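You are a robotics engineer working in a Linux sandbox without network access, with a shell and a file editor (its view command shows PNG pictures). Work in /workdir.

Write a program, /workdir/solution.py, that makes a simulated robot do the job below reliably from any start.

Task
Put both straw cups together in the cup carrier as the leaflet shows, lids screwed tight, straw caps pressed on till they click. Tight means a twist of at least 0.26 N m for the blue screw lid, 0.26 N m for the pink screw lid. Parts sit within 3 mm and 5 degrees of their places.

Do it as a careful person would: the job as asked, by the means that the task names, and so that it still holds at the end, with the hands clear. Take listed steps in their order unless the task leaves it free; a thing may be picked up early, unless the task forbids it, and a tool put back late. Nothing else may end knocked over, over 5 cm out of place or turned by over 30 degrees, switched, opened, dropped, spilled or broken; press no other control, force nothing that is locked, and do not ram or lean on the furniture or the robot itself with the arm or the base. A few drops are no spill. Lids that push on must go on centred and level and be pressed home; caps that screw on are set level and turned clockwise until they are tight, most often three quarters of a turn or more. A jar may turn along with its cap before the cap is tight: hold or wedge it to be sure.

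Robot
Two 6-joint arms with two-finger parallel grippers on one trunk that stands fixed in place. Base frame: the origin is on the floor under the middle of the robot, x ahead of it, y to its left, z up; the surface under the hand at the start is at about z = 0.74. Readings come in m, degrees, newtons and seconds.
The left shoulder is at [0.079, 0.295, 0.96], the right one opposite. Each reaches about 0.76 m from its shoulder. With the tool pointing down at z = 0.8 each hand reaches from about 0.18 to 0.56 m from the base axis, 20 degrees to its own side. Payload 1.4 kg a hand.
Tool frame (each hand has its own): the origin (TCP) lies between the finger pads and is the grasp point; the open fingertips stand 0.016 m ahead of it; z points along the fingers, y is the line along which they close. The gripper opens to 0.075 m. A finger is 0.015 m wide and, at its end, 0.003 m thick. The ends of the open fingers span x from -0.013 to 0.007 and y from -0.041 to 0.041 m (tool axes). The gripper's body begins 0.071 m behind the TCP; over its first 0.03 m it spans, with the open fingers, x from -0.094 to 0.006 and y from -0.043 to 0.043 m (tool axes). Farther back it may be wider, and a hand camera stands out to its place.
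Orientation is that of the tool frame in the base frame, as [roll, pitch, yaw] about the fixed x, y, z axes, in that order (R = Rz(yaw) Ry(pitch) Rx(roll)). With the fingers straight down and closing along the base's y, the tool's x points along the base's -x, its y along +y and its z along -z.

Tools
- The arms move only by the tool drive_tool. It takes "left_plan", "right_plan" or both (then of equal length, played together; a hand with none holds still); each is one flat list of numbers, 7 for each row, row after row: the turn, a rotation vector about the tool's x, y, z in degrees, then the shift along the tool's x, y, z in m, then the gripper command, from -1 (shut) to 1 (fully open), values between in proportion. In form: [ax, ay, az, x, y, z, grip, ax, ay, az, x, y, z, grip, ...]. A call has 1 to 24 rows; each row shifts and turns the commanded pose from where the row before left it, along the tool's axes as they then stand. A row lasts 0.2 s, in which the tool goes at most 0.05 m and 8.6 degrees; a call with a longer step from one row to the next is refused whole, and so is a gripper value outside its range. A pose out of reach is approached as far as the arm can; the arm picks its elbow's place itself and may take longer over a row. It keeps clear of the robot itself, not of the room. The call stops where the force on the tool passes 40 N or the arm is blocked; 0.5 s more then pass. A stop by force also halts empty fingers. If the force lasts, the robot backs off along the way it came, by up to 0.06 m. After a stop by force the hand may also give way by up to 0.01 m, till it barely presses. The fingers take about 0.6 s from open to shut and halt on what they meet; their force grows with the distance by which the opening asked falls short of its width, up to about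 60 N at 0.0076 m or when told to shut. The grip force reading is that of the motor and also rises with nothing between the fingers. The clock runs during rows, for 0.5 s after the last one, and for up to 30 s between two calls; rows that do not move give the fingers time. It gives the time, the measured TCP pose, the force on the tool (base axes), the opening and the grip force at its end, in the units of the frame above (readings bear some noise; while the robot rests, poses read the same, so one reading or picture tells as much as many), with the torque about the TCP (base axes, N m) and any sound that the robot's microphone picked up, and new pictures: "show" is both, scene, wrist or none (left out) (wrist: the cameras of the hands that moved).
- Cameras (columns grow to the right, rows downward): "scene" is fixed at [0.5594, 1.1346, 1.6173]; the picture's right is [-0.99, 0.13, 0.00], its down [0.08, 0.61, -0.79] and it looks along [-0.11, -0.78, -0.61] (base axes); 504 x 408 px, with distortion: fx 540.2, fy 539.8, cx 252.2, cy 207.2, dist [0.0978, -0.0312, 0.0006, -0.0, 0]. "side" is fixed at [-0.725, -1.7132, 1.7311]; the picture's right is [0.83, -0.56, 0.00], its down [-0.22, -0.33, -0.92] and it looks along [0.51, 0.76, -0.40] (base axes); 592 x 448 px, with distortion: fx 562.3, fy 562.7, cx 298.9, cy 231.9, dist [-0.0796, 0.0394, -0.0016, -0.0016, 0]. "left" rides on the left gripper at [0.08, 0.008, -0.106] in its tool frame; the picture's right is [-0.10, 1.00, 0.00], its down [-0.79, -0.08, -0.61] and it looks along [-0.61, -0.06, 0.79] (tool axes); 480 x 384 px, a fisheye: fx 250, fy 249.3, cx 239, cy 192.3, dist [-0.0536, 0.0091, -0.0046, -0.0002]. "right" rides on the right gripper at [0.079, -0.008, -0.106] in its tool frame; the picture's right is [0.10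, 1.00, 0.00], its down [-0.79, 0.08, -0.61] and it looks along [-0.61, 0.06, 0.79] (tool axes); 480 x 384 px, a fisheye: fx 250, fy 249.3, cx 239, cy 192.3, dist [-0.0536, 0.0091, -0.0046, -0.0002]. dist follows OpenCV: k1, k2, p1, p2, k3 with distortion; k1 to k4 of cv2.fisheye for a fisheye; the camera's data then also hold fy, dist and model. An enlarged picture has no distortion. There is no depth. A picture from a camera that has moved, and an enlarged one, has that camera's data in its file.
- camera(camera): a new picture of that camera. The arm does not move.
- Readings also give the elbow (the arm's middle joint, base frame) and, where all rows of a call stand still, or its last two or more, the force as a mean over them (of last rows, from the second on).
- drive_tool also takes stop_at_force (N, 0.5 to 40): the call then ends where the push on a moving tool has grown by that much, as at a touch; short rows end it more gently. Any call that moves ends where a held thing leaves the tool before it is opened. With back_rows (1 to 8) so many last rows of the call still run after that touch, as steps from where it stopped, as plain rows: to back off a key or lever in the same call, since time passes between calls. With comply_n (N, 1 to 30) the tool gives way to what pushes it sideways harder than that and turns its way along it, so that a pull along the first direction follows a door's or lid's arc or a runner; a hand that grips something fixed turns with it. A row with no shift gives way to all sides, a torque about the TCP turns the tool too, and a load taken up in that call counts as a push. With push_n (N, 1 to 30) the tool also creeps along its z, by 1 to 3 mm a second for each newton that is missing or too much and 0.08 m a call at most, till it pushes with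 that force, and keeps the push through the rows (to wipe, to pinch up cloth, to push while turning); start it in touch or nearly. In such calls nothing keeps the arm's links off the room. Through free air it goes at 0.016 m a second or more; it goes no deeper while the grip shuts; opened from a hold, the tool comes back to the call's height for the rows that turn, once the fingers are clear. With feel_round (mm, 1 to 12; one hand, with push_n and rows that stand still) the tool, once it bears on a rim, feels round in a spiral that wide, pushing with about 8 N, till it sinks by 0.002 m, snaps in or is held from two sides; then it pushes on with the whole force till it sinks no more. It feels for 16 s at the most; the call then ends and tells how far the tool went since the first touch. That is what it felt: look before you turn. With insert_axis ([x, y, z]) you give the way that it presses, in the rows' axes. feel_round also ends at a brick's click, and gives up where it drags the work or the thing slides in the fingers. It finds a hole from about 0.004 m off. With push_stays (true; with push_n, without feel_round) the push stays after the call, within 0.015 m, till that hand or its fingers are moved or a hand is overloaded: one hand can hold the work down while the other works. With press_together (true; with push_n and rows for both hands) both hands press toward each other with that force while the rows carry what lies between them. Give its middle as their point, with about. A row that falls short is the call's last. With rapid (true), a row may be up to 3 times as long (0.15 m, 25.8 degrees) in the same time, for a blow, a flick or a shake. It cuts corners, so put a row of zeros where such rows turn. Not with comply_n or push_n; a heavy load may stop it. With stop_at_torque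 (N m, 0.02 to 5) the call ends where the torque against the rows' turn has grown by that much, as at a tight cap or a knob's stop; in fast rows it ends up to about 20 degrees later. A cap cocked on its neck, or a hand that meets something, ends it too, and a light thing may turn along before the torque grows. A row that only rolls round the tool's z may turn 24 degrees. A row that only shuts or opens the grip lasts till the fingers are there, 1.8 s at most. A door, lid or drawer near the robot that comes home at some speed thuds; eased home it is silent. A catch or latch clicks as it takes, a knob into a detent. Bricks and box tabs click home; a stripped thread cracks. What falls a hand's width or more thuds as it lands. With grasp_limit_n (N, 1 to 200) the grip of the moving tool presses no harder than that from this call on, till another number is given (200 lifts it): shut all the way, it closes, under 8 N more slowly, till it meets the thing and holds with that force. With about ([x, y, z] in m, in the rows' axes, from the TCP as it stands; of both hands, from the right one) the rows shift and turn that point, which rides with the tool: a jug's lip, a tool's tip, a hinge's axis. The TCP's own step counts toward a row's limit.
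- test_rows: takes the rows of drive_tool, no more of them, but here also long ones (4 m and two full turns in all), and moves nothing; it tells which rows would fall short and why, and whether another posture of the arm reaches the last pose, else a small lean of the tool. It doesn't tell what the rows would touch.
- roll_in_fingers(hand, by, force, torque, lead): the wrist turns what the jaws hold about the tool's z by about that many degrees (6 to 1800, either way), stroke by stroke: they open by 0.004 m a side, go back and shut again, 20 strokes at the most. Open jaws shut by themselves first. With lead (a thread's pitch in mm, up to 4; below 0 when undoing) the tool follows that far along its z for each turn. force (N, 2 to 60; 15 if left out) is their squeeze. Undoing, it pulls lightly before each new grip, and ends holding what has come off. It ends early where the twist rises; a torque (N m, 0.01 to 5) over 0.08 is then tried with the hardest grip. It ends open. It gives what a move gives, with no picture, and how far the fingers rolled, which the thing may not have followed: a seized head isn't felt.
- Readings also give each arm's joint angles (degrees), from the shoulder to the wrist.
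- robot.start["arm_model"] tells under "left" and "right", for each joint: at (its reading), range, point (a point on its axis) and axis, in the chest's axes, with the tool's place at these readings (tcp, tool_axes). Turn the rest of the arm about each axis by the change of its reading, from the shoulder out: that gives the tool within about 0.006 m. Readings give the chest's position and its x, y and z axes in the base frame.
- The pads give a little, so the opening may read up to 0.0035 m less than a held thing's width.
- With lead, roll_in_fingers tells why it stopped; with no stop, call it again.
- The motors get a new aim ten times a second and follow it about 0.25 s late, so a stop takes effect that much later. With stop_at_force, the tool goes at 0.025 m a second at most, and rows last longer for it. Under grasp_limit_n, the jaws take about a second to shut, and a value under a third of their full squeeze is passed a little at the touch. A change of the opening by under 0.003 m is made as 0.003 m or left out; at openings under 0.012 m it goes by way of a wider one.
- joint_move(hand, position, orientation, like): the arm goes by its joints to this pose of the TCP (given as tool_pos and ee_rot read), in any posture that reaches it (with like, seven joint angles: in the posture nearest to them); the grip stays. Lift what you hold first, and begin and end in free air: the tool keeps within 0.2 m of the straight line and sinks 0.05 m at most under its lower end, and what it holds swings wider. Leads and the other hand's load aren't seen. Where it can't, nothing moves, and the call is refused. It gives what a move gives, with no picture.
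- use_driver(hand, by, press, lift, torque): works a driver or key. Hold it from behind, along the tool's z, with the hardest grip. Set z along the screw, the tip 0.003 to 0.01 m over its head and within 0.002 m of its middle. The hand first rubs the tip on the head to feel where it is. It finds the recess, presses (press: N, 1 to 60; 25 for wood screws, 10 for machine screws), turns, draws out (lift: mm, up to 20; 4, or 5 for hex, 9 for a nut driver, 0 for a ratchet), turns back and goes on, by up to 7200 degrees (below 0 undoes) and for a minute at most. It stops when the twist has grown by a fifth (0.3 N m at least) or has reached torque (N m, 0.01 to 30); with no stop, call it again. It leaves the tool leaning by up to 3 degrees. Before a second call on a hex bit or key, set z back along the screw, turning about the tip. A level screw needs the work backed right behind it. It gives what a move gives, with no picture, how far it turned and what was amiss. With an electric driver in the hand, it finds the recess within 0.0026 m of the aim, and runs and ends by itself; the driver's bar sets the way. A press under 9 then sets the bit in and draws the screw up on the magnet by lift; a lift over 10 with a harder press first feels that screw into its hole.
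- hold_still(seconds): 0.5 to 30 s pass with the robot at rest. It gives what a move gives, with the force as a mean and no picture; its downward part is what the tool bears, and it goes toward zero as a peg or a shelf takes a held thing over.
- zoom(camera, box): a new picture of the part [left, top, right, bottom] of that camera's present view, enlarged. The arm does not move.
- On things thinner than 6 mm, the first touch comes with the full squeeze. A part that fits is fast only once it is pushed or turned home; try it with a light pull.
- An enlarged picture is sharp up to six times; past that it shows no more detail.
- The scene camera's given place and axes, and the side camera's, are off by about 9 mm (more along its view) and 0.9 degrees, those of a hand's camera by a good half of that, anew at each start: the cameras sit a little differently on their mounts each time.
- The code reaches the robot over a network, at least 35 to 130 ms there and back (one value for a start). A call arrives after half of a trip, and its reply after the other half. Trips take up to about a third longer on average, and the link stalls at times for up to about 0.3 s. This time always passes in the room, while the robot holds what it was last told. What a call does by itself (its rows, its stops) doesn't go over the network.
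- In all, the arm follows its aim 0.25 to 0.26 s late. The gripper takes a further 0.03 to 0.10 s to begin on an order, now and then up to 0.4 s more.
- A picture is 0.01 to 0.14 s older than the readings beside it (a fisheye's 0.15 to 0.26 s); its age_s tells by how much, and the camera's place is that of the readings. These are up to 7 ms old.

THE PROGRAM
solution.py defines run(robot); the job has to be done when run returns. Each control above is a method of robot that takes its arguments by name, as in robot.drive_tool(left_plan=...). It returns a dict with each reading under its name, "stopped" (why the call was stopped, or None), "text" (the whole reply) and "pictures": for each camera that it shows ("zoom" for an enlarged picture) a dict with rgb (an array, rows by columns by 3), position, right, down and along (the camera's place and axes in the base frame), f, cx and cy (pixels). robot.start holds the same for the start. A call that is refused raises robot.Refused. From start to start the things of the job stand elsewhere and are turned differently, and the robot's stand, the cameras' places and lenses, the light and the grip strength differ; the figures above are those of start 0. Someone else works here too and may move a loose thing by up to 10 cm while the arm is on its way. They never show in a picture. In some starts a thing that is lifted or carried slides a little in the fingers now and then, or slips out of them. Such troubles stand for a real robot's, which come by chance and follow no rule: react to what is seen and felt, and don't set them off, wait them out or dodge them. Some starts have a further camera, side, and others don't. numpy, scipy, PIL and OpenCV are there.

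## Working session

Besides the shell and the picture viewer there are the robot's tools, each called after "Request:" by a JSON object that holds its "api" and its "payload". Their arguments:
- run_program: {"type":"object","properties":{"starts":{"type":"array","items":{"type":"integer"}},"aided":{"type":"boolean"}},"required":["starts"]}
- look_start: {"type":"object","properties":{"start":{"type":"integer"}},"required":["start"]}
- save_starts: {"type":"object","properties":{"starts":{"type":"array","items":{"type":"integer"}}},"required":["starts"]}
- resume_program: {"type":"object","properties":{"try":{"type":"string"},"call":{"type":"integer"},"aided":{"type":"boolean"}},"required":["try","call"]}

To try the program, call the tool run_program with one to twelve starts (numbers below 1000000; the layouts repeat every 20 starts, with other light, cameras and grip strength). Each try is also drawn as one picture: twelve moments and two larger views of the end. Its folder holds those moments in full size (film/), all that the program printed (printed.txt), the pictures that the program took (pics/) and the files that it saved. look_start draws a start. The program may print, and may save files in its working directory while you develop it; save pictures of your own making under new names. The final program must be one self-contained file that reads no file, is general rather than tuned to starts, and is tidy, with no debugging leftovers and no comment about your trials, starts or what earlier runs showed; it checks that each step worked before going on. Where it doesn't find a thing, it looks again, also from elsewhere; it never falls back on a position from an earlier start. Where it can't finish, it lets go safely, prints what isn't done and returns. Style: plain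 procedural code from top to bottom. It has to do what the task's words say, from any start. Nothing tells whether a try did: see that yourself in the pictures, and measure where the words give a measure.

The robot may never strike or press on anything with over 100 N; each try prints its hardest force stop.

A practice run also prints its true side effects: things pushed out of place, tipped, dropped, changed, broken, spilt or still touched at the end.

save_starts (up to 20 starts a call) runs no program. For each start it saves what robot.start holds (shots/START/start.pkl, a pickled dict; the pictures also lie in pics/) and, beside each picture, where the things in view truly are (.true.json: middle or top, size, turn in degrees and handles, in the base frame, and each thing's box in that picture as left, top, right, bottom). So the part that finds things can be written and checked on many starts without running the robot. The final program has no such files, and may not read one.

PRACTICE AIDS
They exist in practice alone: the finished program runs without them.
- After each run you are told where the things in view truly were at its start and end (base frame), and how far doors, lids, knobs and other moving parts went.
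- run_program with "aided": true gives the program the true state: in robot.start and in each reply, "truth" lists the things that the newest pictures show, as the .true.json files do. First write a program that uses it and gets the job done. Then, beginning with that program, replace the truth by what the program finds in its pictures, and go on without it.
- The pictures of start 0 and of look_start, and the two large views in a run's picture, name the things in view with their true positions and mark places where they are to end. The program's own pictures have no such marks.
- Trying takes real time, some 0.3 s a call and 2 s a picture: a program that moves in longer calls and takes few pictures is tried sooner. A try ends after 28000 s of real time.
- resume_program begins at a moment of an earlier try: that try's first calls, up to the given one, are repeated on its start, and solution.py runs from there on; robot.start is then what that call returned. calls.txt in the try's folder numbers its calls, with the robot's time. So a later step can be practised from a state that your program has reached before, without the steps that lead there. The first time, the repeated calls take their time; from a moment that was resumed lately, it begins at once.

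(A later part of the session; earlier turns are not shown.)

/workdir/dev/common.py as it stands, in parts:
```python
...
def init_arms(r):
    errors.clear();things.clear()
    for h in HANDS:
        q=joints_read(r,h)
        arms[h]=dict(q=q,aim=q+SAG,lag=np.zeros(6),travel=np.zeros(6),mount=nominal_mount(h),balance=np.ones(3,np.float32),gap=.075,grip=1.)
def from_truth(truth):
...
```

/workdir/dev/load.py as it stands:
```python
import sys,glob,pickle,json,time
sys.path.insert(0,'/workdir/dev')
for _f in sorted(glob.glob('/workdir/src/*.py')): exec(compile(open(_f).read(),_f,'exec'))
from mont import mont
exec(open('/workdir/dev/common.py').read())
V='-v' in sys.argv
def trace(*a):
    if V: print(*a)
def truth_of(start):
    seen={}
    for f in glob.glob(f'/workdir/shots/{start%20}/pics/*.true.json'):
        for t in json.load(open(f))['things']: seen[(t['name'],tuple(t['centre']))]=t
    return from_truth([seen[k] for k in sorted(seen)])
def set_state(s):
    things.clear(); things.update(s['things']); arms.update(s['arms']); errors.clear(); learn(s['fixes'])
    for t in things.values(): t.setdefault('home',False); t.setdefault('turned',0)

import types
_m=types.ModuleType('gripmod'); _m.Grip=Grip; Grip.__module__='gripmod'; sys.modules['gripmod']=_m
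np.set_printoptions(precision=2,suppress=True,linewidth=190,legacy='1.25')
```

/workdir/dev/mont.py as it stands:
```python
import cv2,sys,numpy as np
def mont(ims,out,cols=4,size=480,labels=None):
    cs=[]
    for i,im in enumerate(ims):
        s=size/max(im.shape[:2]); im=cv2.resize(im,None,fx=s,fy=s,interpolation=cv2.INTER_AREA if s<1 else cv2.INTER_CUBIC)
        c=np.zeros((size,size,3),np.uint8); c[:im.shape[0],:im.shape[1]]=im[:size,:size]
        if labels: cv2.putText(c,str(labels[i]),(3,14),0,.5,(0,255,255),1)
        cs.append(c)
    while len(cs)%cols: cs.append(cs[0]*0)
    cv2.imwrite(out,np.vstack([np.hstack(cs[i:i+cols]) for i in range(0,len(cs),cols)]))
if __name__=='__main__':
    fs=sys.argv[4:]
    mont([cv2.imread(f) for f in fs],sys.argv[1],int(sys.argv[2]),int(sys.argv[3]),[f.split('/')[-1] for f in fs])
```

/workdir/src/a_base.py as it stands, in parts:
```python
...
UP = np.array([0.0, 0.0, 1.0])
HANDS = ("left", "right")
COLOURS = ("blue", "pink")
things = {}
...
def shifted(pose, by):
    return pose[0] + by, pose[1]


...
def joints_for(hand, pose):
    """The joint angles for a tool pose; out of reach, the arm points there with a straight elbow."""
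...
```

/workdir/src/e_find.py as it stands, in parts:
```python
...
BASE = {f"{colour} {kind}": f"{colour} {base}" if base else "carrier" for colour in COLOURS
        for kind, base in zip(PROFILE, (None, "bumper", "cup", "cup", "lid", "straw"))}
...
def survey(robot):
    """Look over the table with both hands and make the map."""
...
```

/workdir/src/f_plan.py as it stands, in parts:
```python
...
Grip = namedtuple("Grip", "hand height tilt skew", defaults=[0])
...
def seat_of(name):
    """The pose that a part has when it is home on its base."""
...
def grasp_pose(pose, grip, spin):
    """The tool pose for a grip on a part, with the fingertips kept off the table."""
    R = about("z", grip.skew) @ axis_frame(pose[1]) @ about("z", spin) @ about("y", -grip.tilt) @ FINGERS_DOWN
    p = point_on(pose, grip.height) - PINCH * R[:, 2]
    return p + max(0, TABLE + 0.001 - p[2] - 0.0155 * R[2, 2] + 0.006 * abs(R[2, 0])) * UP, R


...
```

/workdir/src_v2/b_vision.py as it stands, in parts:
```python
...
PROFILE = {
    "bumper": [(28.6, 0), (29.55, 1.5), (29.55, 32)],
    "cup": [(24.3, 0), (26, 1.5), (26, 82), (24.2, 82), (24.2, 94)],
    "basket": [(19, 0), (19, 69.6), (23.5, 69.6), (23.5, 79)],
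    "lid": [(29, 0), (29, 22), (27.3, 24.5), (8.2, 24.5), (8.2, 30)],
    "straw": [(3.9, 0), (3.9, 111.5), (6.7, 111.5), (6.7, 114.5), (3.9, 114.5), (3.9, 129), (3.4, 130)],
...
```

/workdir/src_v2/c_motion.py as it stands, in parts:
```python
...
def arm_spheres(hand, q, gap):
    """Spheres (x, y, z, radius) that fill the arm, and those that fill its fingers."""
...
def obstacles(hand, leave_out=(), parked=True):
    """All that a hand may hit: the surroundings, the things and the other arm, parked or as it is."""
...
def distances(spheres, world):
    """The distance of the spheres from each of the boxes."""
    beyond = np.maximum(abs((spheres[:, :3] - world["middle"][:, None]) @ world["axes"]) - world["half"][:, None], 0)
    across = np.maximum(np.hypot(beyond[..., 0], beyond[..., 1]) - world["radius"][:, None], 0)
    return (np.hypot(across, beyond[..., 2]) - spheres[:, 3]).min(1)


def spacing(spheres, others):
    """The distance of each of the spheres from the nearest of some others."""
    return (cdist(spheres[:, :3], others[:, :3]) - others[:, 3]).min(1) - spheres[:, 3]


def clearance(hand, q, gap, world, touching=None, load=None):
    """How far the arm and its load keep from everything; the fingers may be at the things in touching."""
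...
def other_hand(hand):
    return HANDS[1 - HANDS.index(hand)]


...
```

```bash
cd /workdir && cat dev/hook.py dev/mk.sh dev/final.sh dev/e13.py dev/log.sh; cat dev/t19.py dev/t39.py dev/t40.py dev/common.py
```

```text
import pickle,time,re,os
np.set_printoptions(precision=2,suppress=True,linewidth=170,legacy='1.25')
DEV=dict(n=0,t=0,log=[],truth=[],t0=time.time(),limit=1100,troubles=0,most=4)
import sys,types
_m=types.ModuleType('gripmod'); _m.Grip=Grip; Grip.__module__='gripmod'; sys.modules['gripmod']=_m
def light_state():
    return dict(things=things,arms=arms,fixes=errors.get('fixes'),heard=heard,n=DEV['n'])
def trace(*a):
    print(f"[{DEV['n']} {DEV['t']:.0f}s]",*a)
    if a[0]=='STATE':
        pickle.dump(light_state(),open(f'state_{DEV["n"]}.pkl','wb'))
        if a[1] in BASE: truth(a[1])
    if a[0] in('align','entering','stroke'): truth(*([a[1],BASE[a[1]]] if a[1] in BASE else [f'{c} {k}' for c in COLOURS for k in('lid','cup')]))
def load_state(path):
    s=pickle.load(open(path,'rb')); things.update(s['things']); arms.update(s['arms']); heard[:]=s['heard']; DEV['n']=s['n']
    errors.clear(); learn(s['fixes'])
    for t in things.values(): t.setdefault('turned',0); t.setdefault('home',False)
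def truth(*names):
    names=['basket' if 'basket' in n else n.replace(' lid',' screw lid').replace(' cap',' straw cap') for n in names]
    out=[f"{t['name']} {t['centre'][:2]} z{t['foot_top_z'][0]} yaw {t['yaw']:.0f} t{t['tilt']}" for n in names for t in DEV['truth'] if t['name'].endswith(n)]
    if out: print('        truth',' | '.join(out))
class Spy:
    def __init__(s,robot): s.r=robot; s.start=robot.start; s.Refused=robot.Refused
    def __getattr__(s,name):
        def call(**kw):
            if DEV['t']>DEV['limit'] or DEV['troubles']>DEV['most']: raise RuntimeError('dev limit')
            r=getattr(s.r,name)(**kw); DEV['n']+=1; DEV['t']=r.get('time_s',DEV['t'])
            if r.get('truth') and name=='camera': DEV['truth']=r['truth']
            extra=[l for l in r['text'].split('\n') if not re.match(r'(time_s|left|right|chest|[\d.]+ times)',l) and l.strip()]
            if extra and name not in('camera','zoom'): trace('   TEXT',' | '.join(extra)[:300])
            DEV['log'].append((DEV['n'],name,{k:v for k,v in r.items() if k not in('pictures','truth','text')},{h:arms[h]['aim'].copy() for h in arms}))
            return r
        return call
_take_in,_fit=take_in,fit
def fit(views,doubt,items,*a):
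    DEV['items']=items; return _fit(views,doubt,items,*a)
def take_in(view):
    pickle.dump((light_state(),view,DEV['truth']),open(f'view_{DEV["n"]:03d}.pkl','wb'))
    _take_in(view); m=[n for n,t in things.items() if t['lost']]; d=twist_between(view['expected'],view['tool'])
    trace('  look',view['hand'][0],'innov',np.r_[np.degrees(d[:3]),1000*d[3:]].round(1),' '.join(f"{i['name'].replace('blue ','b').replace('pink ','p')}:{i['shown'][0]}/{support(i):.1f}" for i in DEV['items'] if i['shown'][0]>=10),'LOST %s'%m if m else '')
def guarded(f):
    def run(robot):
        robot=Spy(robot)
        try: f(robot)
        finally:
            pickle.dump(DEV['log'],open('log.pkl','wb')); trace('real',round(time.time()-DEV['t0']))
    return run
def go_on(robot,path,first):
    load_state(path); names=[f'{c} {k}' for k in PROFILE for c in COLOURS]
    for name in names[names.index(first[0]):names.index(first[-1])+1]:
        if 'bumper' in name or things[BASE[name]].get('home'): assemble(robot,name)
_recover=recover
def recover(robot,name):
    DEV['troubles']+=1; return _recover(robot,name)
def resumed(robot,paths,first):
    pic=list(robot.start['pictures'].values())[-1]
    def far(path):
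        s=pickle.load(open(path,'rb'))
        return min(np.linalg.norm(compose(tool_at(h,s['arms'][h]['q']),nominal_mount(h))[0]-pic['position']) for h in HANDS)
    path=min(paths,key=far); print('from',path,round(far(path),4)); go_on(robot,path,first)
#!/bin/bash
# dev build: mk.sh [experiment]
cd /workdir; cat src/*.py dev/hook.py $1 > solution.py; echo "run = guarded(run)" >> solution.py; python3 -m py_compile solution.py
#!/bin/bash
cd /workdir; python3 - <<'P'
import glob,re
s=''.join(open(f).read() for f in sorted(glob.glob('src/*.py')))
s=re.sub(r'\n *if [^\n]*:\n *trace\([^\n]*(?=\n {4}\S)','',s) if False else s
s=''.join(l for l in s.splitlines(True) if not l.lstrip().startswith('trace(') and not l.rstrip().endswith('# dev'))
open('solution.py','w').write(s.rstrip('\n')+'\n')
P
python3 -m py_compile solution.py; python3 -m pyflakes solution.py 2>/dev/null; wc solution.py
def run(robot):
    resumed(robot,['/workdir/runs/019_start45/state_276.pkl','/workdir/runs/019_start40/state_311.pkl'],['blue lid','pink cap'])
#!/bin/bash
# log.sh run [from] [to]: condensed log
grep -v "cand\|TEXT stops so far: [0-9]*\(, the hardest at [0-9]* N\)\?$" runs/$1/printed.txt | cut -c1-${W:-170} | grep -v "${X:-  look \|in hand [bp]\|nudge\|truth}" | sed 's/ in hand .*//; s/Grip(hand=//; s/height=//; s/, skew=0//'
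exec(open('/workdir/dev/load.py').read())
RAND='-r' in sys.argv; rng=np.random.default_rng(); COST=[0]
def trace(*a): COST[0]=a[2]
for s in [int(a) for a in sys.argv[1:] if a.isdigit()]:
    r=pickle.load(open(f'/workdir/shots/{s}/start.pkl','rb')); init_arms(r)
    d=pickle.load(open(glob.glob(f'/workdir/runs/01[567]_start{s+20}/survey.pkl')[0],'rb')); things.update(from_truth(sorted(d['truth'],key=lambda t:-t['centre'][1])))
    for k,v in truth_of(s).items(): things.setdefault(k,v)
    for h in HANDS: arms[h]['q']=PARKED[h]
    out=[];t0=time.time()
    for kind in PROFILE:
        for i,c in enumerate(COLOURS):
            name=f'{c} {kind}'; txt=''
            if kind=='cap' and RAND: things[name]['pose']=resting('cap',middle(things[name]),rng.uniform(0,360),90)
            if kind=='cap' and not outlook(middle(things[name]))[0]: txt+='NOLOOK'
            for hop in range(3 if kind=='cap' or not RAND else 0):
                try: g,spin,relay=plan_move(name)
                except Trouble as e: txt+='NONE'; break
                txt+=f"{g.hand[0]}{g.tilt}{f's{g.skew}'*(g.skew>0)}/{COST[0]:.0f}"
                if not relay: break
                txt+='>'; things[name]['pose']=relay
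            things[name].update(pose=seat_of(name),on=BASE[name])
            if txt: out.append(txt)
    print(s,' '.join(out),f'{time.time()-t0:.0f}s',flush=True)
exec(open('/workdir/dev/load.py').read())
def trace(*a): print('   ',a[1] and (round(a[1][1]*1000),a[1][2:]))
def build(upto):
    for kind in PROFILE:
        for c in COLOURS:
            name=f'{c} {kind}'
            things[name].update(pose=seat_of(name),on=BASE[name])
            if name==upto: return
for s in [int(a) for a in sys.argv[1:] if a[0]!='-']:
    for c in COLOURS:
        r=pickle.load(open(f'/workdir/shots/{s}/start.pkl','rb')); init_arms(r); things.clear()
        d=pickle.load(open(glob.glob(f'/workdir/runs/01[567]_start{s+20}/survey.pkl')[0],'rb'))
        things.update(from_truth(sorted(d['truth'],key=lambda t:-t['centre'][1])))
        for k,v in truth_of(s).items(): things.setdefault(k,v)
        build(f'{c} lid'); t0=time.time(); name=f'{c} lid'
        g=plan_stroke(name); t1=time.time()
        print(s,c,things[name]['pose'][0][:2],g[0].hand,g[0].tilt,g[1]-g[2],f'{t1-t0:.1f}s',end='')
        plan_tightening(name); 
    print(f'{time.time()-t1:.1f}s')
exec(open('/workdir/dev/load.py').read())
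def build(upto):
    for kind in PROFILE:
        for c in COLOURS:
            name=f'{c} {kind}'
            things[name].update(pose=seat_of(name),on=BASE[name])
            if name==upto: return
def st(name,hand,heights,tilts,gap):
    world,touching=obstacles(hand),[o for o in things if 'carrier' in stack_under(o)[1:] and o[:4]==name[:4]]; out={}
    for h,t,s in product(heights,tilts,range(0,360,10)):
        tool=grasp_pose(things[name]['pose'],Grip(hand,h,t),s); q=joints_for(hand,tool)
        if joint_room(q)<4: continue
        room=clearance(hand,q,gap,world,touching)
        if room<0: continue
        ways=''
        for k,d in (('v',.075*UP),('z',-.055*tool[1][:,2]),('h',-.05*unit(tool[1][:,2]*[1,1,0]))) if h<0 else (('v',.035*UP),('z',-.035*tool[1][:,2])):
            qs=[joints_for(hand,shifted(tool,d*f)) for f in(.5,1)]
            if min(map(joint_room,qs))>2 and min(clearance(hand,x,gap,world,touching) for x in qs)>min(room,.008)-.002: ways+=k
        if ways: out[h,t,s]=room,ways,np.vstack(arm_spheres(hand,q,gap)),q
    return out
for a in sys.argv[1:]:
    s,c=int(a[:-1]),dict(b='blue',p='pink')[a[-1]]
    r=pickle.load(open(f'/workdir/shots/{s}/start.pkl','rb')); init_arms(r); things.clear()
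    d=pickle.load(open(glob.glob(f'/workdir/runs/01[567]_start{s+20}/survey.pkl')[0],'rb'))
    things.update(from_truth(sorted(d['truth'],key=lambda t:-t['centre'][1])))
    for k,v in truth_of(s).items(): things.setdefault(k,v)
    name=f'{c} lid'; build(name)
    print(s,c,{k:tuple(things[k]['pose'][0][:2].round(2)) for k in('blue cup','pink cup','stand','blue cap','pink cap','pink lid')})
    for holder in HANDS:
        H=st(name,holder,(-.04,-.032,-.024,-.016),(-85,-75,-67,-60,-52,-45,-38,35,45,55,65,75),.068); T=st(name,other_hand(holder),(.012,),range(-55,80,10),.072)
        res=[]
        if not T: continue
        S=np.array([t[2] for t in T.values()])
        for h,(room,ways,own,q) in H.items():
            g=spacing(S.reshape(-1,4),own).reshape(len(T),-1).min(1); R={k:min(x,T[k][0]) for k,x in zip(T,g)}
            m,k=max((min(R.get((k[0],k[1],(k[2]-b)%360),-1) for b in(0,10,20)),k) for k in T)
            res.append((min(m,room,.02),room,m,h,ways,k,T[k][1],q))
        res.sort(key=lambda x:-x[0])
        print('  ',holder,len(H),len(T))
        for x in res[:3]: print('     ',np.round(1000*np.array(x[:3])),*x[3:7],x[7].round(0))
np.set_printoptions(precision=2,suppress=True,linewidth=170,legacy='1.25')
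def init_arms(r):
    errors.clear();things.clear()
    for h in HANDS:
        q=joints_read(r,h)
        arms[h]=dict(q=q,aim=q+SAG,lag=np.zeros(6),travel=np.zeros(6),mount=nominal_mount(h),balance=np.ones(3,np.float32),gap=.075,grip=1.)
def from_truth(truth):
    out={}
    for t in truth:
        n=t['name']; kind=n.split()[-1]; c=np.array(t['centre'])
        if kind not in (*PROFILE,'carrier','stand','leaflet'): continue
        col=n.split()[0] if n[:4] in COLOURS else 'wood' if kind=='stand' else 'white'
        R=about('z',t['yaw']); p=np.array([c[0],c[1],t['foot_top_z'][0]])
        if kind=='cap' and t['tilt']>45: R=R@about('y',-90); p=c-R[:,2]*.012
        if kind=='leaflet': p=p+R@[0,-.0965,0]; R=R@about('x',60)
        if kind=='stand': R=R
        name=f'{col} {kind}' if col in COLOURS else kind
        if kind=='basket': name='pink basket' if 'blue basket' in out else 'blue basket'
        out[name]=dict(kind=kind,colour=col,pose=(p,R),on='stand' if kind=='straw' else None,held=None,lost=False)
        out[name]['doubt']=freedom(out[name],.5,.5)
    if 'stand' not in out:
        for t in out.values(): t['on']=None
    return out
def draw(pic,camera,items,sc=2):
    im=cv2.resize(pic['rgb'][:,:,::-1],None,fx=sc,fy=sc,interpolation=cv2.INTER_CUBIC)
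    for o in items:
        W=edges_of(o,camera[0])[0]; ok=~hidden(W,camera[0],items)&((W-camera[0])@camera[1][:,2]>.02)
        for u in pixels(pic,camera,W[ok]):
            if 0<=u[0]<pic['rgb'].shape[1]-1 and 0<=u[1]<pic['rgb'].shape[0]-1 and ('free' not in pic or pic['free'][int(u[1]+.5),int(u[0]+.5)]): cv2.circle(im,tuple(np.round(((u+.5)*sc-.5)*16).astype(int)),14,(0,255,255) if o.get('held') else (0,255,0),-1,cv2.LINE_AA,4)
    return im
```

```bash
cd /workdir && export OMP_NUM_THREADS=1 OPENBLAS_NUM_THREADS=1; (time python3 dev/t36.py 019_start40 019_start45 020_start45 2>&1 | tail -40) 2>&1 & (time python3 dev/t19.py 0 1 2 3 4 5 6 7 8 9 10 11 12 13 14 15 16 17 18 19 > /tmp/t19.txt 2>&1) 2>&1; wait; cat /tmp/t19.txt | cut -c1-220 | tail -150
```

```text
020_start45 485 blue straw 15.9 [ 1.3  0.3 -4.1] 0.2 [1] 
020_start45 491 blue straw 7.1 [ 0.4 -0.2 -4.9] 0.7 [0] 
020_start45 496 blue straw 4.9 [ 0.7  0.2 -5.1] 0.5 [1] 
020_start45 499 blue straw -2.3 [ 0.2  0.1 -5.3] 0.4 [1] 
020_start45 502 blue straw -14.4 [-1.  -0.3 -4.4] 0.5 [0] 
020_start45 526 pink straw 0.3 [ 0.2 -0.4 -3.7] 1.3 [1] 
020_start45 549 pink straw -23.8 [ 0.3 -0.7 -3.8] 1.2 [1] 
bumper     12 mean [-0.4  0.5 -0.4] sd [0.7 0.5 1.5] xy rms 1.02 max 1.6
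bumper in  4 mean [ 0.3  0.1 -0.7] sd [1.  0.8 1.3] xy rms 1.37 max 1.8
cup        15 mean [ 0.5  0.4 -1.1] sd [0.5 0.3 0.6] xy rms 0.9 max 1.6
cup in     5 mean [1.4 0.  0.1] sd [0.2 0.4 1. ] xy rms 1.44 max 1.7
basket     15 mean [ 0.6 -0.5 -0.4] sd [0.7 0.4 0.7] xy rms 1.07 max 2.3
basket in  9 mean [ 0.4  0.  -0.5] sd [0.6 0.6 0.3] xy rms 0.9 max 1.5
lid        19 mean [ 0.2 -0.7  0.3] sd [0.6 0.7 0.6] xy rms 1.17 max 2.4
lid in     3 mean [ 1.  -0.2  1.4] sd [1.1 0.7 0.9] xy rms 1.66 max 1.9
straw      6 mean [ 0.4 -0.  -3.9] sd [0.5 0.3 0.9] xy rms 0.7 max 1.3
straw in   6 mean [-0.1 -0.5 -3.7] sd [0.4 0.4 0.9] xy rms 0.8 max 1.1
all xy 1.07 z 1.72 base unseen 2 of 94 23s

real	0m23.067s
user	0m22.403s
sys	0m0.434s

real	5m24.714s
user	5m24.204s
sys	0m0.108s
0 l25/0 r25/0 l25/0 l10/0 l30/1 r15/0 l30/3 r10/2 l40/2 r45/2 l-100/10>l55/3 l-50/5 18s
1 l10/0 r30/1 l10/0 r20/0 l15/0 r25/0 l35/4 r20/3 l45/2 r45/2 l-50/4 r-50/5 16s
2 r-10/0 r10/0 r35/1 r10/0 r10/0 r40/2 l20/3 r15/3 r40/2 r35/1 l115/10>l65/3 r-75/12 18s
3 l20/0 l25/0 l50/3 r60/9 l30/1 r60/4 l25/3 l35/4 l45/2 l55/3 l110/10>l65/3 r95/7 16s
4 l25/0 r10/0 l10/0 r10/0 r10/0 r20/0 l10/2 r-10/2 r15/0 r10/0 l65/3 r75/7 16s
5 r10/0 r15/0 r-10/0 r10/0 l35/1 r10/0 l30/3 r5/2 r25/0 r25/0 l130s120/21>l55/3 r-45/9 17s
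6 l15/0 r-10/0 r40/2 r20/0 r10/0 r10/0 l20/3 r25/3 r25/0 r20/0 l-50/4 r-50/4 16s
7 l-25/1 r10/0 l10/0 r20/0 l10/0 r10/0 l10/2 r-5/2 l30/1 r30/1 l-55/12 r120/10>l60/3 22s
8 l-10/0 r10/0 l10/0 r30/1 l10/0 r25/0 l10/2 r10/2 l35/1 l40/2 l55/3 r60/6 16s
9 r-10/1 r10/0 l20/0 r25/0 l30/1 r15/0 l20/3 r35/4 r45/2 r40/2 r-50/11 r60/3 15s
10 l10/0 l10/0 l45/2 l20/0 l20/0 r30/1 l10/2 r40/5 l40/2 r40/2 l80/5 r55/4 14s
11 l45/3 r40/3 l45/2 r25/0 l15/0 r30/1 l20/3 r25/3 r60/4 r50/3 l120/10>l75/4 r-60/7 15s
12 r10/0 r10/0 l35/1 r10/0 l20/0 r35/1 r15/2 r-10/2 r15/0 r15/0 l-50/5 r-60s90/14>l55/3 17s
13 l20/0 r10/0 l50/3 r10/0 r10/0 r25/1 l20/3 r20/3 l55/3 r45/3 l-65s90/13>l55/3 r55/4 16s
14 r10/0 r10/0 l25/0 r30/1 l30/1 r10/0 r10/2 r10/2 r35/1 r30/1 r125/22>l65/3 r90/11 16s
15 l10/0 l20/0 l10/0 r30/1 l45/2 l60/6 l10/2 r40/4 l40/2 l40/2 l120/10>l70/3 r80/4 16s
16 l10/0 r10/0 l30/1 r20/0 l20/0 r15/0 l15/3 r10/2 r35/1 r30/1 r85/5 r-50/4 15s
17 l35/1 r10/0 l10/0 r10/0 l10/0 r15/0 l10/2 r40/4 r35/1 r35/1 l100/9>l65/3 l-50/4 16s
18 l10/0 r10/0 r20/0 r10/0 l20/0 r15/0 l30/3 r10/2 r35/1 r30/1 l-50/5 r-50/4 14s
19 l-10/1 r15/0 l15/0 r10/0 l35/1 r35/1 l20/3 r10/2 r35/1 r30/1 l70/4 r-50/4 15s
```

```bash
cd /workdir && export OMP_NUM_THREADS=1 OPENBLAS_NUM_THREADS=1; sed -i 's/^        plan_tightening(name); $/        try: plan_tightening(name)\n        except Trouble as e: print(e)/' dev/t39.py; (time python3 dev/t39.py 0 1 2 3 4 5 6 7 8 9 > /tmp/a.txt 2>&1) 2>&1 | grep real & (python3 dev/t39.py 10 11 12 13 14 15 16 17 18 19 > /tmp/b.txt 2>&1); wait; cat /tmp/a.txt /tmp/b.txt | sed 's/Grip(hand=//g; s/height=//g; s/, skew=0//g'; python3 dev/t40.py 3b; cat dev/mock.py
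```

```text
real	0m35.274s
0 blue [ 0.43 -0.1 ] right 10 220 0.2s    (20, ('right', -0.031, tilt=-60), 290, 'left', 0.012, tilt=35), 300))
0 pink [ 0.33 -0.08] right 10 220 0.3s    (20, ('right', -0.031, tilt=-60), 270, 'left', 0.012, tilt=35), 280))
1.7s
1 blue [0.36 0.06] right 10 220 0.3s    (20, ('left', -0.031, tilt=-60), 70, 'right', 0.012, tilt=35), 80))
1 pink [0.46 0.03] left 10 210 0.2s    (20, ('right', -0.031, tilt=-60), 290, 'left', 0.012, tilt=35), 300))
1.2s
2 blue [ 0.37 -0.11] right 10 220 0.3s    (20, ('right', -0.031, tilt=-60), 280, 'left', 0.012, tilt=35), 290))
2 pink [ 0.48 -0.11] right 10 220 0.2s    (20, ('right', -0.039, tilt=-45), 270, 'left', 0.012, tilt=55), 280))
0.9s
3 blue [0.53 0.06] left 40 140 0.1s    None
there is no room for both hands
3 pink [0.54 0.16] left 20 150 0.1s    (14, ('left', -0.031, tilt=-60), 90, 'right', 0.012, tilt=55), 60))
0.7s
4 blue [ 0.3  -0.06] right 10 220 0.3s    (20, ('left', -0.039, tilt=-52), 60, 'right', 0.012, tilt=45), 80))
4 pink [ 0.33 -0.16] right 10 220 0.2s    (20, ('right', -0.031, tilt=-60), 260, 'left', 0.012, tilt=35), 270))
1.4s
5 blue [ 0.46 -0.09] right 10 220 0.2s    (20, ('left', -0.031, tilt=-60), 70, 'right', 0.012, tilt=35), 80))
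5 pink [ 0.46 -0.19] right 10 220 0.2s    (16, ('right', -0.023, tilt=-67), 260, 'left', 0.012, tilt=45), 320))
1.0s
6 blue [ 0.35 -0.1 ] right 10 220 0.3s    (20, ('left', -0.031, tilt=-60), 50, 'right', 0.012, tilt=35), 60))
6 pink [ 0.3  -0.19] right 10 230 0.2s    (20, ('right', -0.031, tilt=-60), 290, 'left', 0.012, tilt=35), 300))
1.3s
7 blue [ 0.37 -0.01] right 10 220 0.4s    (20, ('left', -0.031, tilt=-60), 60, 'right', 0.012, tilt=35), 70))
7 pink [ 0.37 -0.11] right 10 220 0.3s    (20, ('right', -0.031, tilt=-60), 290, 'left', 0.012, tilt=35), 300))
1.5s
8 blue [ 0.3  -0.01] right 10 220 0.3s    (20, ('right', -0.039, tilt=-45), 290, 'left', 0.012, tilt=55), 300))
8 pink [0.4  0.01] right 10 220 0.4s    (20, ('right', -0.031, tilt=-60), 300, 'left', 0.012, tilt=35), 310))
2.0s
9 blue [ 0.35 -0.12] right 10 220 0.3s    (20, ('right', -0.031, tilt=-60), 300, 'left', 0.012, tilt=35), 310))
9 pink [ 0.45 -0.07] right 10 220 0.3s    (20, ('right', -0.031, tilt=-60), 290, 'left', 0.012, tilt=35), 300))
1.4s
10 blue [0.46 0.16] left 10 220 0.2s    (18, ('left', -0.031, tilt=-60), 80, 'right', 0.012, tilt=45), 60))
10 pink [0.45 0.06] left 10 220 0.2s    (16, ('right', -0.039, tilt=-52), 280, 'left', 0.012, tilt=45), 310))
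1.4s
11 blue [0.4  0.01] right 10 220 0.3s    (20, ('left', -0.031, tilt=-60), 80, 'right', 0.012, tilt=35), 90))
11 pink [0.51 0.  ] right 30 110 0.1s    (20, ('right', -0.031, tilt=-60), 280, 'left', 0.012, tilt=35), 290))
0.8s
12 blue [ 0.34 -0.11] right 10 220 0.3s    (19, ('left', -0.039, tilt=-45), 60, 'right', 0.012, tilt=55), 70))
12 pink [ 0.35 -0.21] right 10 220 0.2s    (20, ('right', -0.039, tilt=-52), 300, 'left', 0.012, tilt=45), 320))
1.2s
13 blue [ 0.41 -0.06] right 10 220 0.3s    (20, ('left', -0.039, tilt=-52), 60, 'right', 0.012, tilt=45), 60))
13 pink [ 0.49 -0.13] right 10 220 0.2s    (13, ('right', -0.031, tilt=-52), 280, 'left', 0.012, tilt=45), 300))
0.8s
14 blue [ 0.45 -0.06] right 10 220 0.2s    (20, ('left', -0.031, tilt=-60), 70, 'right', 0.012, tilt=35), 80))
14 pink [ 0.46 -0.16] right 10 220 0.2s    (19, ('right', -0.031, tilt=-60), 280, 'left', 0.012, tilt=45), 320))
1.0s
15 blue [0.42 0.07] left 10 220 0.3s    (12, ('right', -0.031, tilt=-45), 290, 'left', 0.012, tilt=55), 340))
15 pink [0.37 0.16] left 10 220 0.3s    (20, ('left', -0.031, tilt=-60), 70, 'right', 0.012, tilt=35), 80))
1.4s
16 blue [0.46 0.01] left 10 190 0.3s    (20, ('left', -0.031, tilt=-60), 70, 'right', 0.012, tilt=35), 80))
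16 pink [ 0.46 -0.09] right 10 220 0.2s    (15, ('right', -0.031, tilt=-52), 280, 'left', 0.012, tilt=45), 310))
1.2s
17 blue [0.35 0.01] right 10 220 0.4s    (20, ('left', -0.039, tilt=-52), 50, 'right', 0.012, tilt=45), 50))
17 pink [ 0.43 -0.05] right 10 220 0.3s    (20, ('left', -0.039, tilt=-52), 60, 'right', 0.012, tilt=45), 60))
1.5s
18 blue [0.45 0.04] left 10 220 0.2s    (20, ('left', -0.031, tilt=-60), 70, 'right', 0.012, tilt=35), 80))
18 pink [ 0.45 -0.06] right 10 220 0.3s    (18, ('right', -0.031, tilt=-60), 280, 'left', 0.012, tilt=35), 300))
1.4s
19 blue [0.46 0.01] left 10 190 0.3s    (20, ('left', -0.031, tilt=-60), 70, 'right', 0.012, tilt=35), 80))
19 pink [ 0.46 -0.09] right 10 220 0.2s    (15, ('right', -0.031, tilt=-52), 280, 'left', 0.012, tilt=45), 310))
1.1s
3 blue {'blue cup': (0.53, 0.06), 'pink cup': (0.54, 0.16), 'stand': (0.56, -0.08), 'blue cap': (0.57, 0.34), 'pink cap': (0.54, -0.27), 'pink lid': (0.36, -0.23)}
   left 251 56
      [-3.  7. -3.] (-0.016, -75, 220) vzh (0.012, 35, 20) vz [ -47.   71.   70.   28.   75. -101.]
      [-8.  8. -8.] (-0.016, 55, 280) v (0.012, 65, 90) vz [-15.  45.  90.  14. -48. -51.]
      [-9.  0. -9.] (-0.024, 55, 280) vz (0.012, 65, 90) vz [-15.  46.  90.  12. -48. -51.]
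   right 190 114
      [-1.  2. -1.] (-0.04, 65, 80) v (0.012, 35, 280) vz [ 27.  56.  86. -14.  46.  29.]
      [-1.  2. -1.] (-0.04, 65, 70) vzh (0.012, 45, 280) vz [ 29.  53.  94. -26.  37.  20.]
      [-1.  2. -1.] (-0.04, 65, 60) vzh (0.012, 55, 280) vz [ 31.  51. 100. -33.  26.  13.]
exec(open('/workdir/dev/load.py').read())
s=int(sys.argv[1]); r=pickle.load(open(f'/workdir/shots/{s}/start.pkl','rb'))
d=pickle.load(open(glob.glob(f'/workdir/runs/01[567]_start{s+20}/survey.pkl')[0],'rb'))
T=from_truth(sorted(d['truth'],key=lambda t:-t['centre'][1]))
for k,v in truth_of(s).items(): T.setdefault(k,v)
rng=np.random.default_rng(0); FAIL=float(sys.argv[2]) if len(sys.argv)>2 and sys.argv[2]!='-v' else 0
class R:
    class Refused(Exception): pass
    start=r; t=0; n=0; pics=0
    def __init__(s):
        s.q={h:joints_read(r,h) for h in HANDS}; s.cmd={h:tool_at(h,s.q[h]+SAG) for h in HANDS}; s.gap={h:.075 for h in HANDS}
    def drive_tool(s,**k):
        out=dict(stopped=None,text='')
        for h in HANDS:
            rows=np.reshape(k.get(h+'_plan',[]),(-1,7)); F=0
            for row in rows:
                assert np.linalg.norm(row[:3])<=8.6 and np.linalg.norm(row[3:6])<=.05 and len(rows)<=24
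                s.cmd[h]=compose(s.cmd[h],(row[3:6],rot(np.radians(row[:3])))); a=joints_for(h,s.cmd[h])-SAG
                s.q[h]=np.clip(s.q[h],a-FRICTION*1.1,a+FRICTION*1.1)
                s.gap[h]=(row[6]+1)/2*.075 if row[6]>-1 else WIDTH[CUR[0].split()[1]]-.001-.006*(tool_at(h,s.q[h])[0][2]<.825 and 'lid' in CUR[0] and things[CUR[0]]['on'] is not None)
            if len(rows): s.t+=.2*len(rows)+.5
            p,Rm=tool_at(h,s.q[h]); tq=.55 if rng.random()<.12 else .05
            out.update({h+'_tool_pos':p,h+'_ee_rot':Rotation.from_matrix(Rm).as_euler('xyz',degrees=True),h+'_finger_gap':s.gap[h],h+'_ft_force':[0,0,30],h+'_torque':[0,0,tq]})
        if 'cap' in CUR[0] and things[CUR[0]]['held'] and things[CUR[0]]['on']: out['heard']='snap'
        if things and rng.random()<FAIL: out['stopped']='mock stop'
        s.n+=1; return out
CUR=['blue bumper']; _as=assemble
def assemble(robot,name):
    CUR[0]=name; ok=_as(robot,name); print(name,ok,f'{robot.t:.0f}s',robot.n,robot.pics); return ok
def survey(robot):
    things.update(T)
    for t in T.values(): t['turned']=0
def look(robot,hand,*spots):
    robot.pics+=1+len(spots)
    for t in things.values():
        t['lost']=False
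        if t['held']: t['pose']=compose(true_pose(hand),t['in_hand'])
    return [n for n in things if rng.random()>=FAIL]
def find(robot,name): things[name]["lost"]=False
run(R())
```

```bash
cd /workdir && export OMP_NUM_THREADS=1 OPENBLAS_NUM_THREADS=1; cat > dev/t46.py <<'E'
exec(open('/workdir/dev/load.py').read())
def build(upto):
    for kind in PROFILE:
        for c in COLOURS:
            name=f'{c} {kind}'
            things[name].update(pose=seat_of(name),on=BASE[name])
            if name==upto: return
s,c=int(sys.argv[1][:-1]),dict(b='blue',p='pink')[sys.argv[1][-1]]
r=pickle.load(open(f'/workdir/shots/{s}/start.pkl','rb')); init_arms(r); things.clear()
d=pickle.load(open(glob.glob(f'/workdir/runs/01[567]_start{s+20}/survey.pkl')[0],'rb'))
things.update(from_truth(sorted(d['truth'],key=lambda t:-t['centre'][1])))
for k,v in truth_of(s).items(): things.setdefault(k,v)
name=f'{c} lid'; build(name); W={h:obstacles(h) for h in HANDS}; touching=[f"{c} {k}" for k in("bumper","cup","basket","lid")]
def ev(holder,x,full=False):
    h,t,sp,h2,t2,sp2=x; o=other_hand(holder); pose=things[name]['pose']
    tool=grasp_pose(pose,Grip(holder,h/1000,t),sp); qs=[joints_for(holder,shifted(tool,l*UP)) for l in(0,.03,.07)]
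    a=min(clearance(holder,q,.068,W[holder],touching) for q in qs); own=np.vstack(arm_spheres(holder,qs[0],.052)); jr=min(map(joint_room,qs))
    q2=[joints_for(o,shifted(grasp_pose(pose,Grip(o,h2/1000,t2),sp2-b),l*UP)) for b,l in((0,0),(20,0),(0,.035))]
    b=min(clearance(o,q,.072,W[o],touching) for q in q2); g=min(spacing(np.vstack(arm_spheres(o,q,.072)),own).min() for q in q2); jr2=min(map(joint_room,q2))
    if full: return np.round(1000*np.array([a,b,g]),1),round(jr),round(jr2),qs[0].round(),q2[0].round()
    return min(a,b,g,(min(jr,jr2)-4)*.004)
rng=np.random.default_rng(0); lo=np.array([-43,-88,-999,10,-60,-999]); hi=np.array([-14,88,999,17,75,999])
for holder,x in [('left',(-16,-75,220,12,35,20)),('left',(-16,-75,220,12,35,80)),('left',(-24,55,280,12,65,90)),('right',(-40,65,80,12,35,280)),('right',(-40,65,60,12,55,280)),('right',(-31,-60,270,12,35,290)),('left',(-31,-60,60,12,45,70))]:
    x=np.array(x,float); v=ev(holder,x)
    for i in range(700):
        y=np.clip(x+rng.normal(size=6)*[3,5,8,2,5,8]*(rng.random(6)<.6)*rng.choice([.3,1,2]),lo,hi); w=ev(holder,y)
        if w>v: x,v=y,w
    print(holder,x.round(),round(1000*v,1),*ev(holder,x,True))
E
python3 dev/t46.py 3b
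```

```text
left [-14. -76. 222.  10.  37.  13.] 0.8 [ 7.6 37.5  0.8] 12 5 [-47.  75.  63.  40.  76. -93.] [ 41.  56.  57.  34. -16. -23.]
left [-14. -78. 218.  10.  40.  82.] 2.7 [ 2.7 36.4  2.8] 7 5 [ -47.   70.   78.   12.   78. -111.] [32. 61. 48. 43. 29. 42.]
left [-14.  60. 273.  12.  68.  98.] -1.6 [-1.6 -0.6 -1.5] 25 13 [-13.  49.  85.  20. -57. -59.] [24. 62. 59. 25. 63. 53.]
right [-37.  66.  83.  16.  49. 275.] -0.0 [-0.   5.2  0. ] 26 5 [ 26.  57.  84. -11.  50.  32.] [-17.  46.  77.  35. -44. -59.]
right [-20.  70.  83.  10.  47. 274.] 0.7 [0.7 4.7 0.7] 28 4 [ 26.  55.  87. -19.  52.  28.] [-17.  47.  75.  37. -43. -61.]
right [-37. -47. 274.  13.  54. 330.] -10.8 [-10.8  20.5   4.4] 1 39 [  23.   69.   60.   32.   44. -117.] [-26.  30. 113. -17.  -3.  -2.]
left [-14. -28.  78.  16.  69.  53.] -6.6 [-6.5 29.6 -6.6] 5 37 [-14.  64.  51.  64. -28.  91.] [ 33.  43. 106. -36.  18.   7.]
```

```bash
cd /workdir && export OMP_NUM_THREADS=1 OPENBLAS_NUM_THREADS=1; sed '/^rng=/,$d' dev/t46.py > dev/t47.py; cat >> dev/t47.py <<'E'
def who(hand,tool,gap):
    q=joints_for(hand,tool); b,f=arm_spheres(hand,q,gap); w=W[hand]; out=[]
    for lab,S in(('body',b),('fing',f)):
        for s in S:
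            d=distances(s[None],w)
            if lab=='fing': d=np.where(np.isin(w['names'],touching),1,d)
            out.append((round(1000*d.min(),1),lab,w['names'][d.argmin()],tuple((1000*(s[:3]-tool[0])@tool[1]).round()),s[3]))
    for o in sorted(out)[:3]: print('    ',hand,o)
for holder,x in [('left',(-17,-75,220,12,35,80)),('right',(-39,67,80,12,35,280)),('right',(-39,60,80,12,45,280)),('right',(-31,67,80,12,45,280)),('right',(-31,-60,270,12,45,290)),('right',(-31,-52,280,12,45,310)),('left',(-31,-60,70,12,45,80))]:
    print(holder,x,*ev(holder,x,True)); pose=things[name]['pose']
    who(holder,grasp_pose(pose,Grip(holder,x[0]/1000,x[1]),x[2]),.068); o=other_hand(holder)
    who(o,grasp_pose(pose,Grip(o,x[3]/1000,x[4]),x[5]),.072)
E
python3 dev/t47.py 3b
```

```text
left (-17, -75, 220, 12, 35, 80) [ 6.2 41.8 -1.8] 13 -5 [ -47.   71.   70.   28.   75. -101.] [33. 65. 37. 52. 25. 41.]
     left (11.7, 'fing', 'stand', (-40.0, 45.0, -38.0), 0.011)
     left (13.9, 'fing', 'stand', (-51.0, 48.0, -54.0), 0.014)
     left (15.4, 'fing', 'stand', (-36.0, 48.0, -54.0), 0.014)
     right (41.8, 'body', 'blue straw', (87.0, 0.0, -116.0), 0.023)
     right (53.6, 'body', 'blue straw', (45.0, 0.0, -114.0), 0.012)
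     right (55.8, 'body', 'blue lid', (-11.0, -12.0, -86.0), 0.018)
right (-39, 67, 80, 12, 35, 280) [-2.2 22.8 -4.5] 28 8 [ 27.  56.  88. -18.  48.  28.] [-21.  48.  69.  44. -29. -54.]
     right (6.2, 'body', 'blue straw', (-11.0, -36.0, -86.0), 0.018)
     right (8.1, 'body', 'stand', (87.0, -0.0, -116.0), 0.023)
     right (15.9, 'body', 'blue straw', (-44.0, -36.0, -86.0), 0.018)
     left (31.0, 'body', 'pink basket', (87.0, 0.0, -116.0), 0.023)
     left (50.0, 'fing', 'pink basket', (-4.0, 47.0, -38.0), 0.011)
     left (51.4, 'fing', 'pink basket', (-7.0, 50.0, -54.0), 0.014)
right (-39, 60, 80, 12, 45, 280) [ 8.7  5.5 -8.8] 25 11 [28. 56. 82. -4. 43. 33.] [-18.  44.  79.  32. -39. -53.]
     right (8.7, 'body', 'stand', (87.0, -0.0, -116.0), 0.023)
     right (9.7, 'body', 'blue straw', (-11.0, -36.0, -86.0), 0.018)
     right (21.8, 'body', 'blue lid', (-44.0, -12.0, -86.0), 0.018)
     left (19.0, 'body', 'pink basket', (87.0, 0.0, -116.0), 0.023)
     left (36.5, 'body', 'pink basket', (45.0, 0.0, -114.0), 0.012)
     left (40.8, 'fing', 'pink basket', (-7.0, 50.0, -54.0), 0.014)
right (-31, 67, 80, 12, 45, 280) [ 5.3  5.5 -7.3] 28 11 [ 27.  55.  88. -17.  48.  28.] [-18.  44.  79.  32. -39. -53.]
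     right (5.3, 'body', 'blue straw', (-11.0, -36.0, -86.0), 0.018)
     right (8.1, 'body', 'stand', (87.0, -0.0, -116.0), 0.023)
     right (17.4, 'body', 'blue straw', (-44.0, -36.0, -86.0), 0.018)
     left (19.0, 'body', 'pink basket', (87.0, 0.0, -116.0), 0.023)
     left (36.5, 'body', 'pink basket', (45.0, 0.0, -114.0), 0.012)
     left (40.8, 'fing', 'pink basket', (-7.0, 50.0, -54.0), 0.014)
right (-31, -60, 270, 12, 45, 290) [-24.4   8.7  16.9] -11 19 [  22.   67.   75.    6.   53. -129.] [-19.  40.  88.  20. -33. -41.]
     right (-24.4, 'body', 'pink straw', (-13.0, 39.0, -166.0), 0.036)
     right (-17.2, 'body', 'stand', (-77.0, 12.0, -86.0), 0.018)
     right (-17.2, 'body', 'stand', (-77.0, 36.0, -86.0), 0.018)
     left (33.8, 'body', 'pink basket', (87.0, 0.0, -116.0), 0.023)
     left (34.7, 'fing', 'pink basket', (-4.0, 47.0, -38.0), 0.011)
     left (34.8, 'fing', 'pink basket', (-7.0, 50.0, -54.0), 0.014)
right (-31, -52, 280, 12, 45, 310) [-27.2  26.    8.3] 7 29 [  22.   75.   47.   43.   50. -109.] [-22.  35.  98.   5. -19. -20.]
     right (-27.2, 'body', 'pink straw', (-44.0, 0.0, -166.0), 0.036)
     right (-21.2, 'body', 'blue straw', (-44.0, 0.0, -115.0), 0.033)
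     right (-16.7, 'body', 'blue straw', (-77.0, 12.0, -86.0), 0.018)
     left (26.0, 'fing', 'pink basket', (-4.0, 47.0, -38.0), 0.011)
     left (28.7, 'fing', 'pink basket', (-1.0, 44.0, -26.0), 0.0075)
     left (29.5, 'fing', 'pink basket', (-7.0, 50.0, -54.0), 0.014)
left (-31, -60, 70, 12, 45, 80) [-33.   38.2  19.8] -11 12 [ -8.  94.  14.  92. -58.  67.] [31. 55. 60. 31. 32. 39.]
     left (-33.0, 'body', 'pink cup', (-40.0, 20.0, -112.0), 0.033)
     left (-18.0, 'body', 'pink basket', (-73.0, 8.0, -83.0), 0.018)
     left (-18.0, 'body', 'pink basket', (-40.0, 8.0, -83.0), 0.018)
     right (38.2, 'body', 'pink straw', (87.0, -0.0, -116.0), 0.023)
     right (44.2, 'body', 'blue straw', (45.0, -0.0, -114.0), 0.012)
     right (44.6, 'body', 'blue straw', (-11.0, -36.0, -86.0), 0.018)
```

View /workdir/shots/3/pics/000_scene.png

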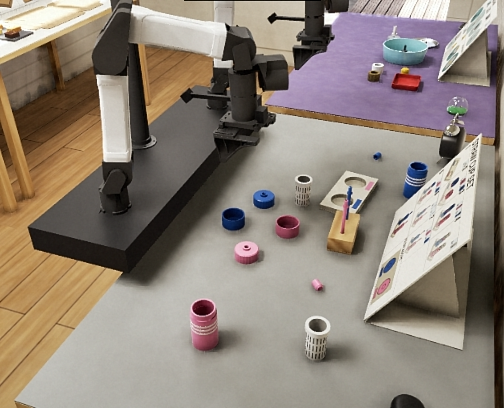

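```bash
cd /workdir && export OMP_NUM_THREADS=1 OPENBLAS_NUM_THREADS=1; cat >> dev/t47.py <<'E'
    t1=grasp_pose(pose,Grip(holder,x[0]/1000,x[1]),x[2]); t2=grasp_pose(pose,Grip(o,x[3]/1000,x[4]),x[5])
    A=np.vstack(arm_spheres(holder,joints_for(holder,t1),.052)); B=np.vstack(arm_spheres(o,joints_for(o,t2),.072))
    D=cdist(A[:,:3],B[:,:3])-A[:,3:]-B[:,3]; i,j=np.unravel_index(D.argmin(),D.shape)
    print('    pair',round(1000*D.min(),1),(1000*(A[i,:3]-t1[0])@t1[1]).round(),A[i,3],(1000*(B[j,:3]-t2[0])@t2[1]).round(),B[j,3])
E
python3 dev/t47.py 3b | grep -v "^     [lr]"; ls runs/020_start45 runs/020_start45/film
```

```text
left (-17, -75, 220, 12, 35, 80) [ 6.2 41.8 -1.8] 13 -5 [ -47.   71.   70.   28.   75. -101.] [33. 65. 37. 52. 25. 41.]
    pair -0.6 [  87.    0. -116.] 0.023 [-11.  36. -86.] 0.018
right (-39, 67, 80, 12, 35, 280) [-2.2 22.8 -4.5] 28 8 [ 27.  56.  88. -18.  48.  28.] [-21.  48.  69.  44. -29. -54.]
    pair -4.5 [-33.  33. -26.] 0.0075 [ -1. -37.  14.] 0.0015
right (-39, 60, 80, 12, 45, 280) [ 8.7  5.5 -8.8] 25 11 [28. 56. 82. -4. 43. 33.] [-18.  44.  79.  32. -39. -53.]
    pair -8.8 [-40.  37. -38.] 0.011 [-10. -38.   7.] 0.002
right (-31, 67, 80, 12, 45, 280) [ 5.3  5.5 -7.3] 28 11 [ 27.  55.  88. -17.  48.  28.] [-18.  44.  79.  32. -39. -53.]
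    pair -7.3 [-33.  33. -26.] 0.0075 [ -4. -37.  14.] 0.0015
right (-31, -60, 270, 12, 45, 290) [-24.4   8.7  16.9] -11 19 [  22.   67.   75.    6.   53. -129.] [-19.  40.  88.  20. -33. -41.]
    pair 16.9 [  3. -30. -16.] 0.0045 [  5. -37.  14.] 0.0015
right (-31, -52, 280, 12, 45, 310) [-27.2  26.    8.3] 7 29 [  22.   75.   47.   43.   50. -109.] [-22.  35.  98.   5. -19. -20.]
    pair 8.3 [ -0. -33. -26.] 0.0075 [  5. -37.  14.] 0.0015
left (-31, -60, 70, 12, 45, 80) [-33.   38.2  19.8] -11 12 [ -8.  94.  14.  92. -58.  67.] [31. 55. 60. 31. 32. 39.]
    pair 25.2 [ 7. 50. -5.] 0.0035 [ 5. 37. 14.] 0.0015
runs/020_start45:
calls.txt
film
film.png
log.pkl
pics
printed.txt
solution.py
state_308.pkl
state_336.pkl
state_415.pkl
state_446.pkl
state_470.pkl
state_507.pkl
state_554.pkl
view_279.pkl
view_281.pkl
view_290.pkl
view_300.pkl
view_308.pkl
view_312.pkl
view_315.pkl
view_322.pkl
view_324.pkl
view_333.pkl
view_340.pkl
view_342.pkl
view_347.pkl
view_350.pkl
view_355.pkl
view_360.pkl
view_365.pkl
view_369.pkl
view_372.pkl
view_378.pkl
view_382.pkl
view_385.pkl
view_391.pkl
view_396.pkl
view_400.pkl
view_403.pkl
view_406.pkl
view_409.pkl
view_415.pkl
view_419.pkl
view_421.pkl
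view_430.pkl
view_438.pkl
view_446.pkl
view_449.pkl
view_451.pkl
view_455.pkl
view_458.pkl
view_467.pkl
view_473.pkl
view_475.pkl
view_482.pkl
view_485.pkl
view_491.pkl
view_496.pkl
view_499.pkl
view_502.pkl
view_507.pkl
view_510.pkl
view_512.pkl
view_516.pkl
view_519.pkl
view_526.pkl
view_531.pkl
view_536.pkl
view_541.pkl
view_546.pkl
view_549.pkl
view_554.pkl
view_557.pkl
view_561.pkl
view_564.pkl
view_574.pkl
view_578.pkl
view_581.pkl
view_591.pkl
view_595.pkl
view_598.pkl
view_608.pkl
view_612.pkl
view_615.pkl
view_625.pkl
view_629.pkl
view_632.pkl

runs/020_start45/film:
00_0s.png
01_45s.png
02_82s.png
03_108s.png
04_139s.png
05_195s.png
06_245s.png
07_349s.png
08_430s.png
09_540s.png
10_740s.png
11_789s.png
```

```bash
cd /workdir && export OMP_NUM_THREADS=1 OPENBLAS_NUM_THREADS=1; sed -i "s/for t in T.values(): t\['turned'\]=0/for t in T.values(): t.update(turned=0,home=False)/" dev/mock.py; sed -i "s/held=None,lost=False)/held=None,lost=False,home=False,turned=0)/" dev/common.py; (python3 dev/mock.py 13 2>&1 | tail -16) & (timeout 200 python3 dev/t27.py 22 33 2>&1 | tail -12); wait; dev/mk.sh
```

```text
    found = [item for view in views if view["hand"] == hand for item in search([view], "carrier")]
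                                                                        ~~~~~~^^^^^^^^^^^^^^^^^^^
  File "/workdir/src/e_find.py", line 111, in search
    fit(item["views"], made_ready(item["views"]), [item], 5 if on == "stand" else 12, others)
    ~~~^^^^^^^^^^^^^^^^^^^^^^^^^^^^^^^^^^^^^^^^^^^^^^^^^^^^^^^^^^^^^^^^^^^^^^^^^^^^^^^^^^^^^^
  File "/workdir/src/b_vision.py", line 358, in fit
    points, owner, offset, strength, slope = match(view, items, blockers, reach)
                                             ~~~~~^^^^^^^^^^^^^^^^^^^^^^^^^^^^^^
  File "/workdir/src/b_vision.py", line 315, in match
    clear = ~hidden(points, camera[0], among) & ~behind_spheres(points, camera[0], view["other"])
                                                                                   ~~~~^^^^^^^^^
KeyError: 'other'
blue bumper True 21s 13 13
pink bumper True 42s 26 26
blue cup True 67s 39 41
pink cup True 91s 53 56
blue basket True 110s 65 71
pink basket True 130s 77 86
blue lid True 287s 149 115
pink lid True 397s 199 143
blue straw True 422s 212 163
pink straw True 447s 225 183
blue cap True 506s 256 209
pink cap True 544s 278 227
Both cups are together.
```

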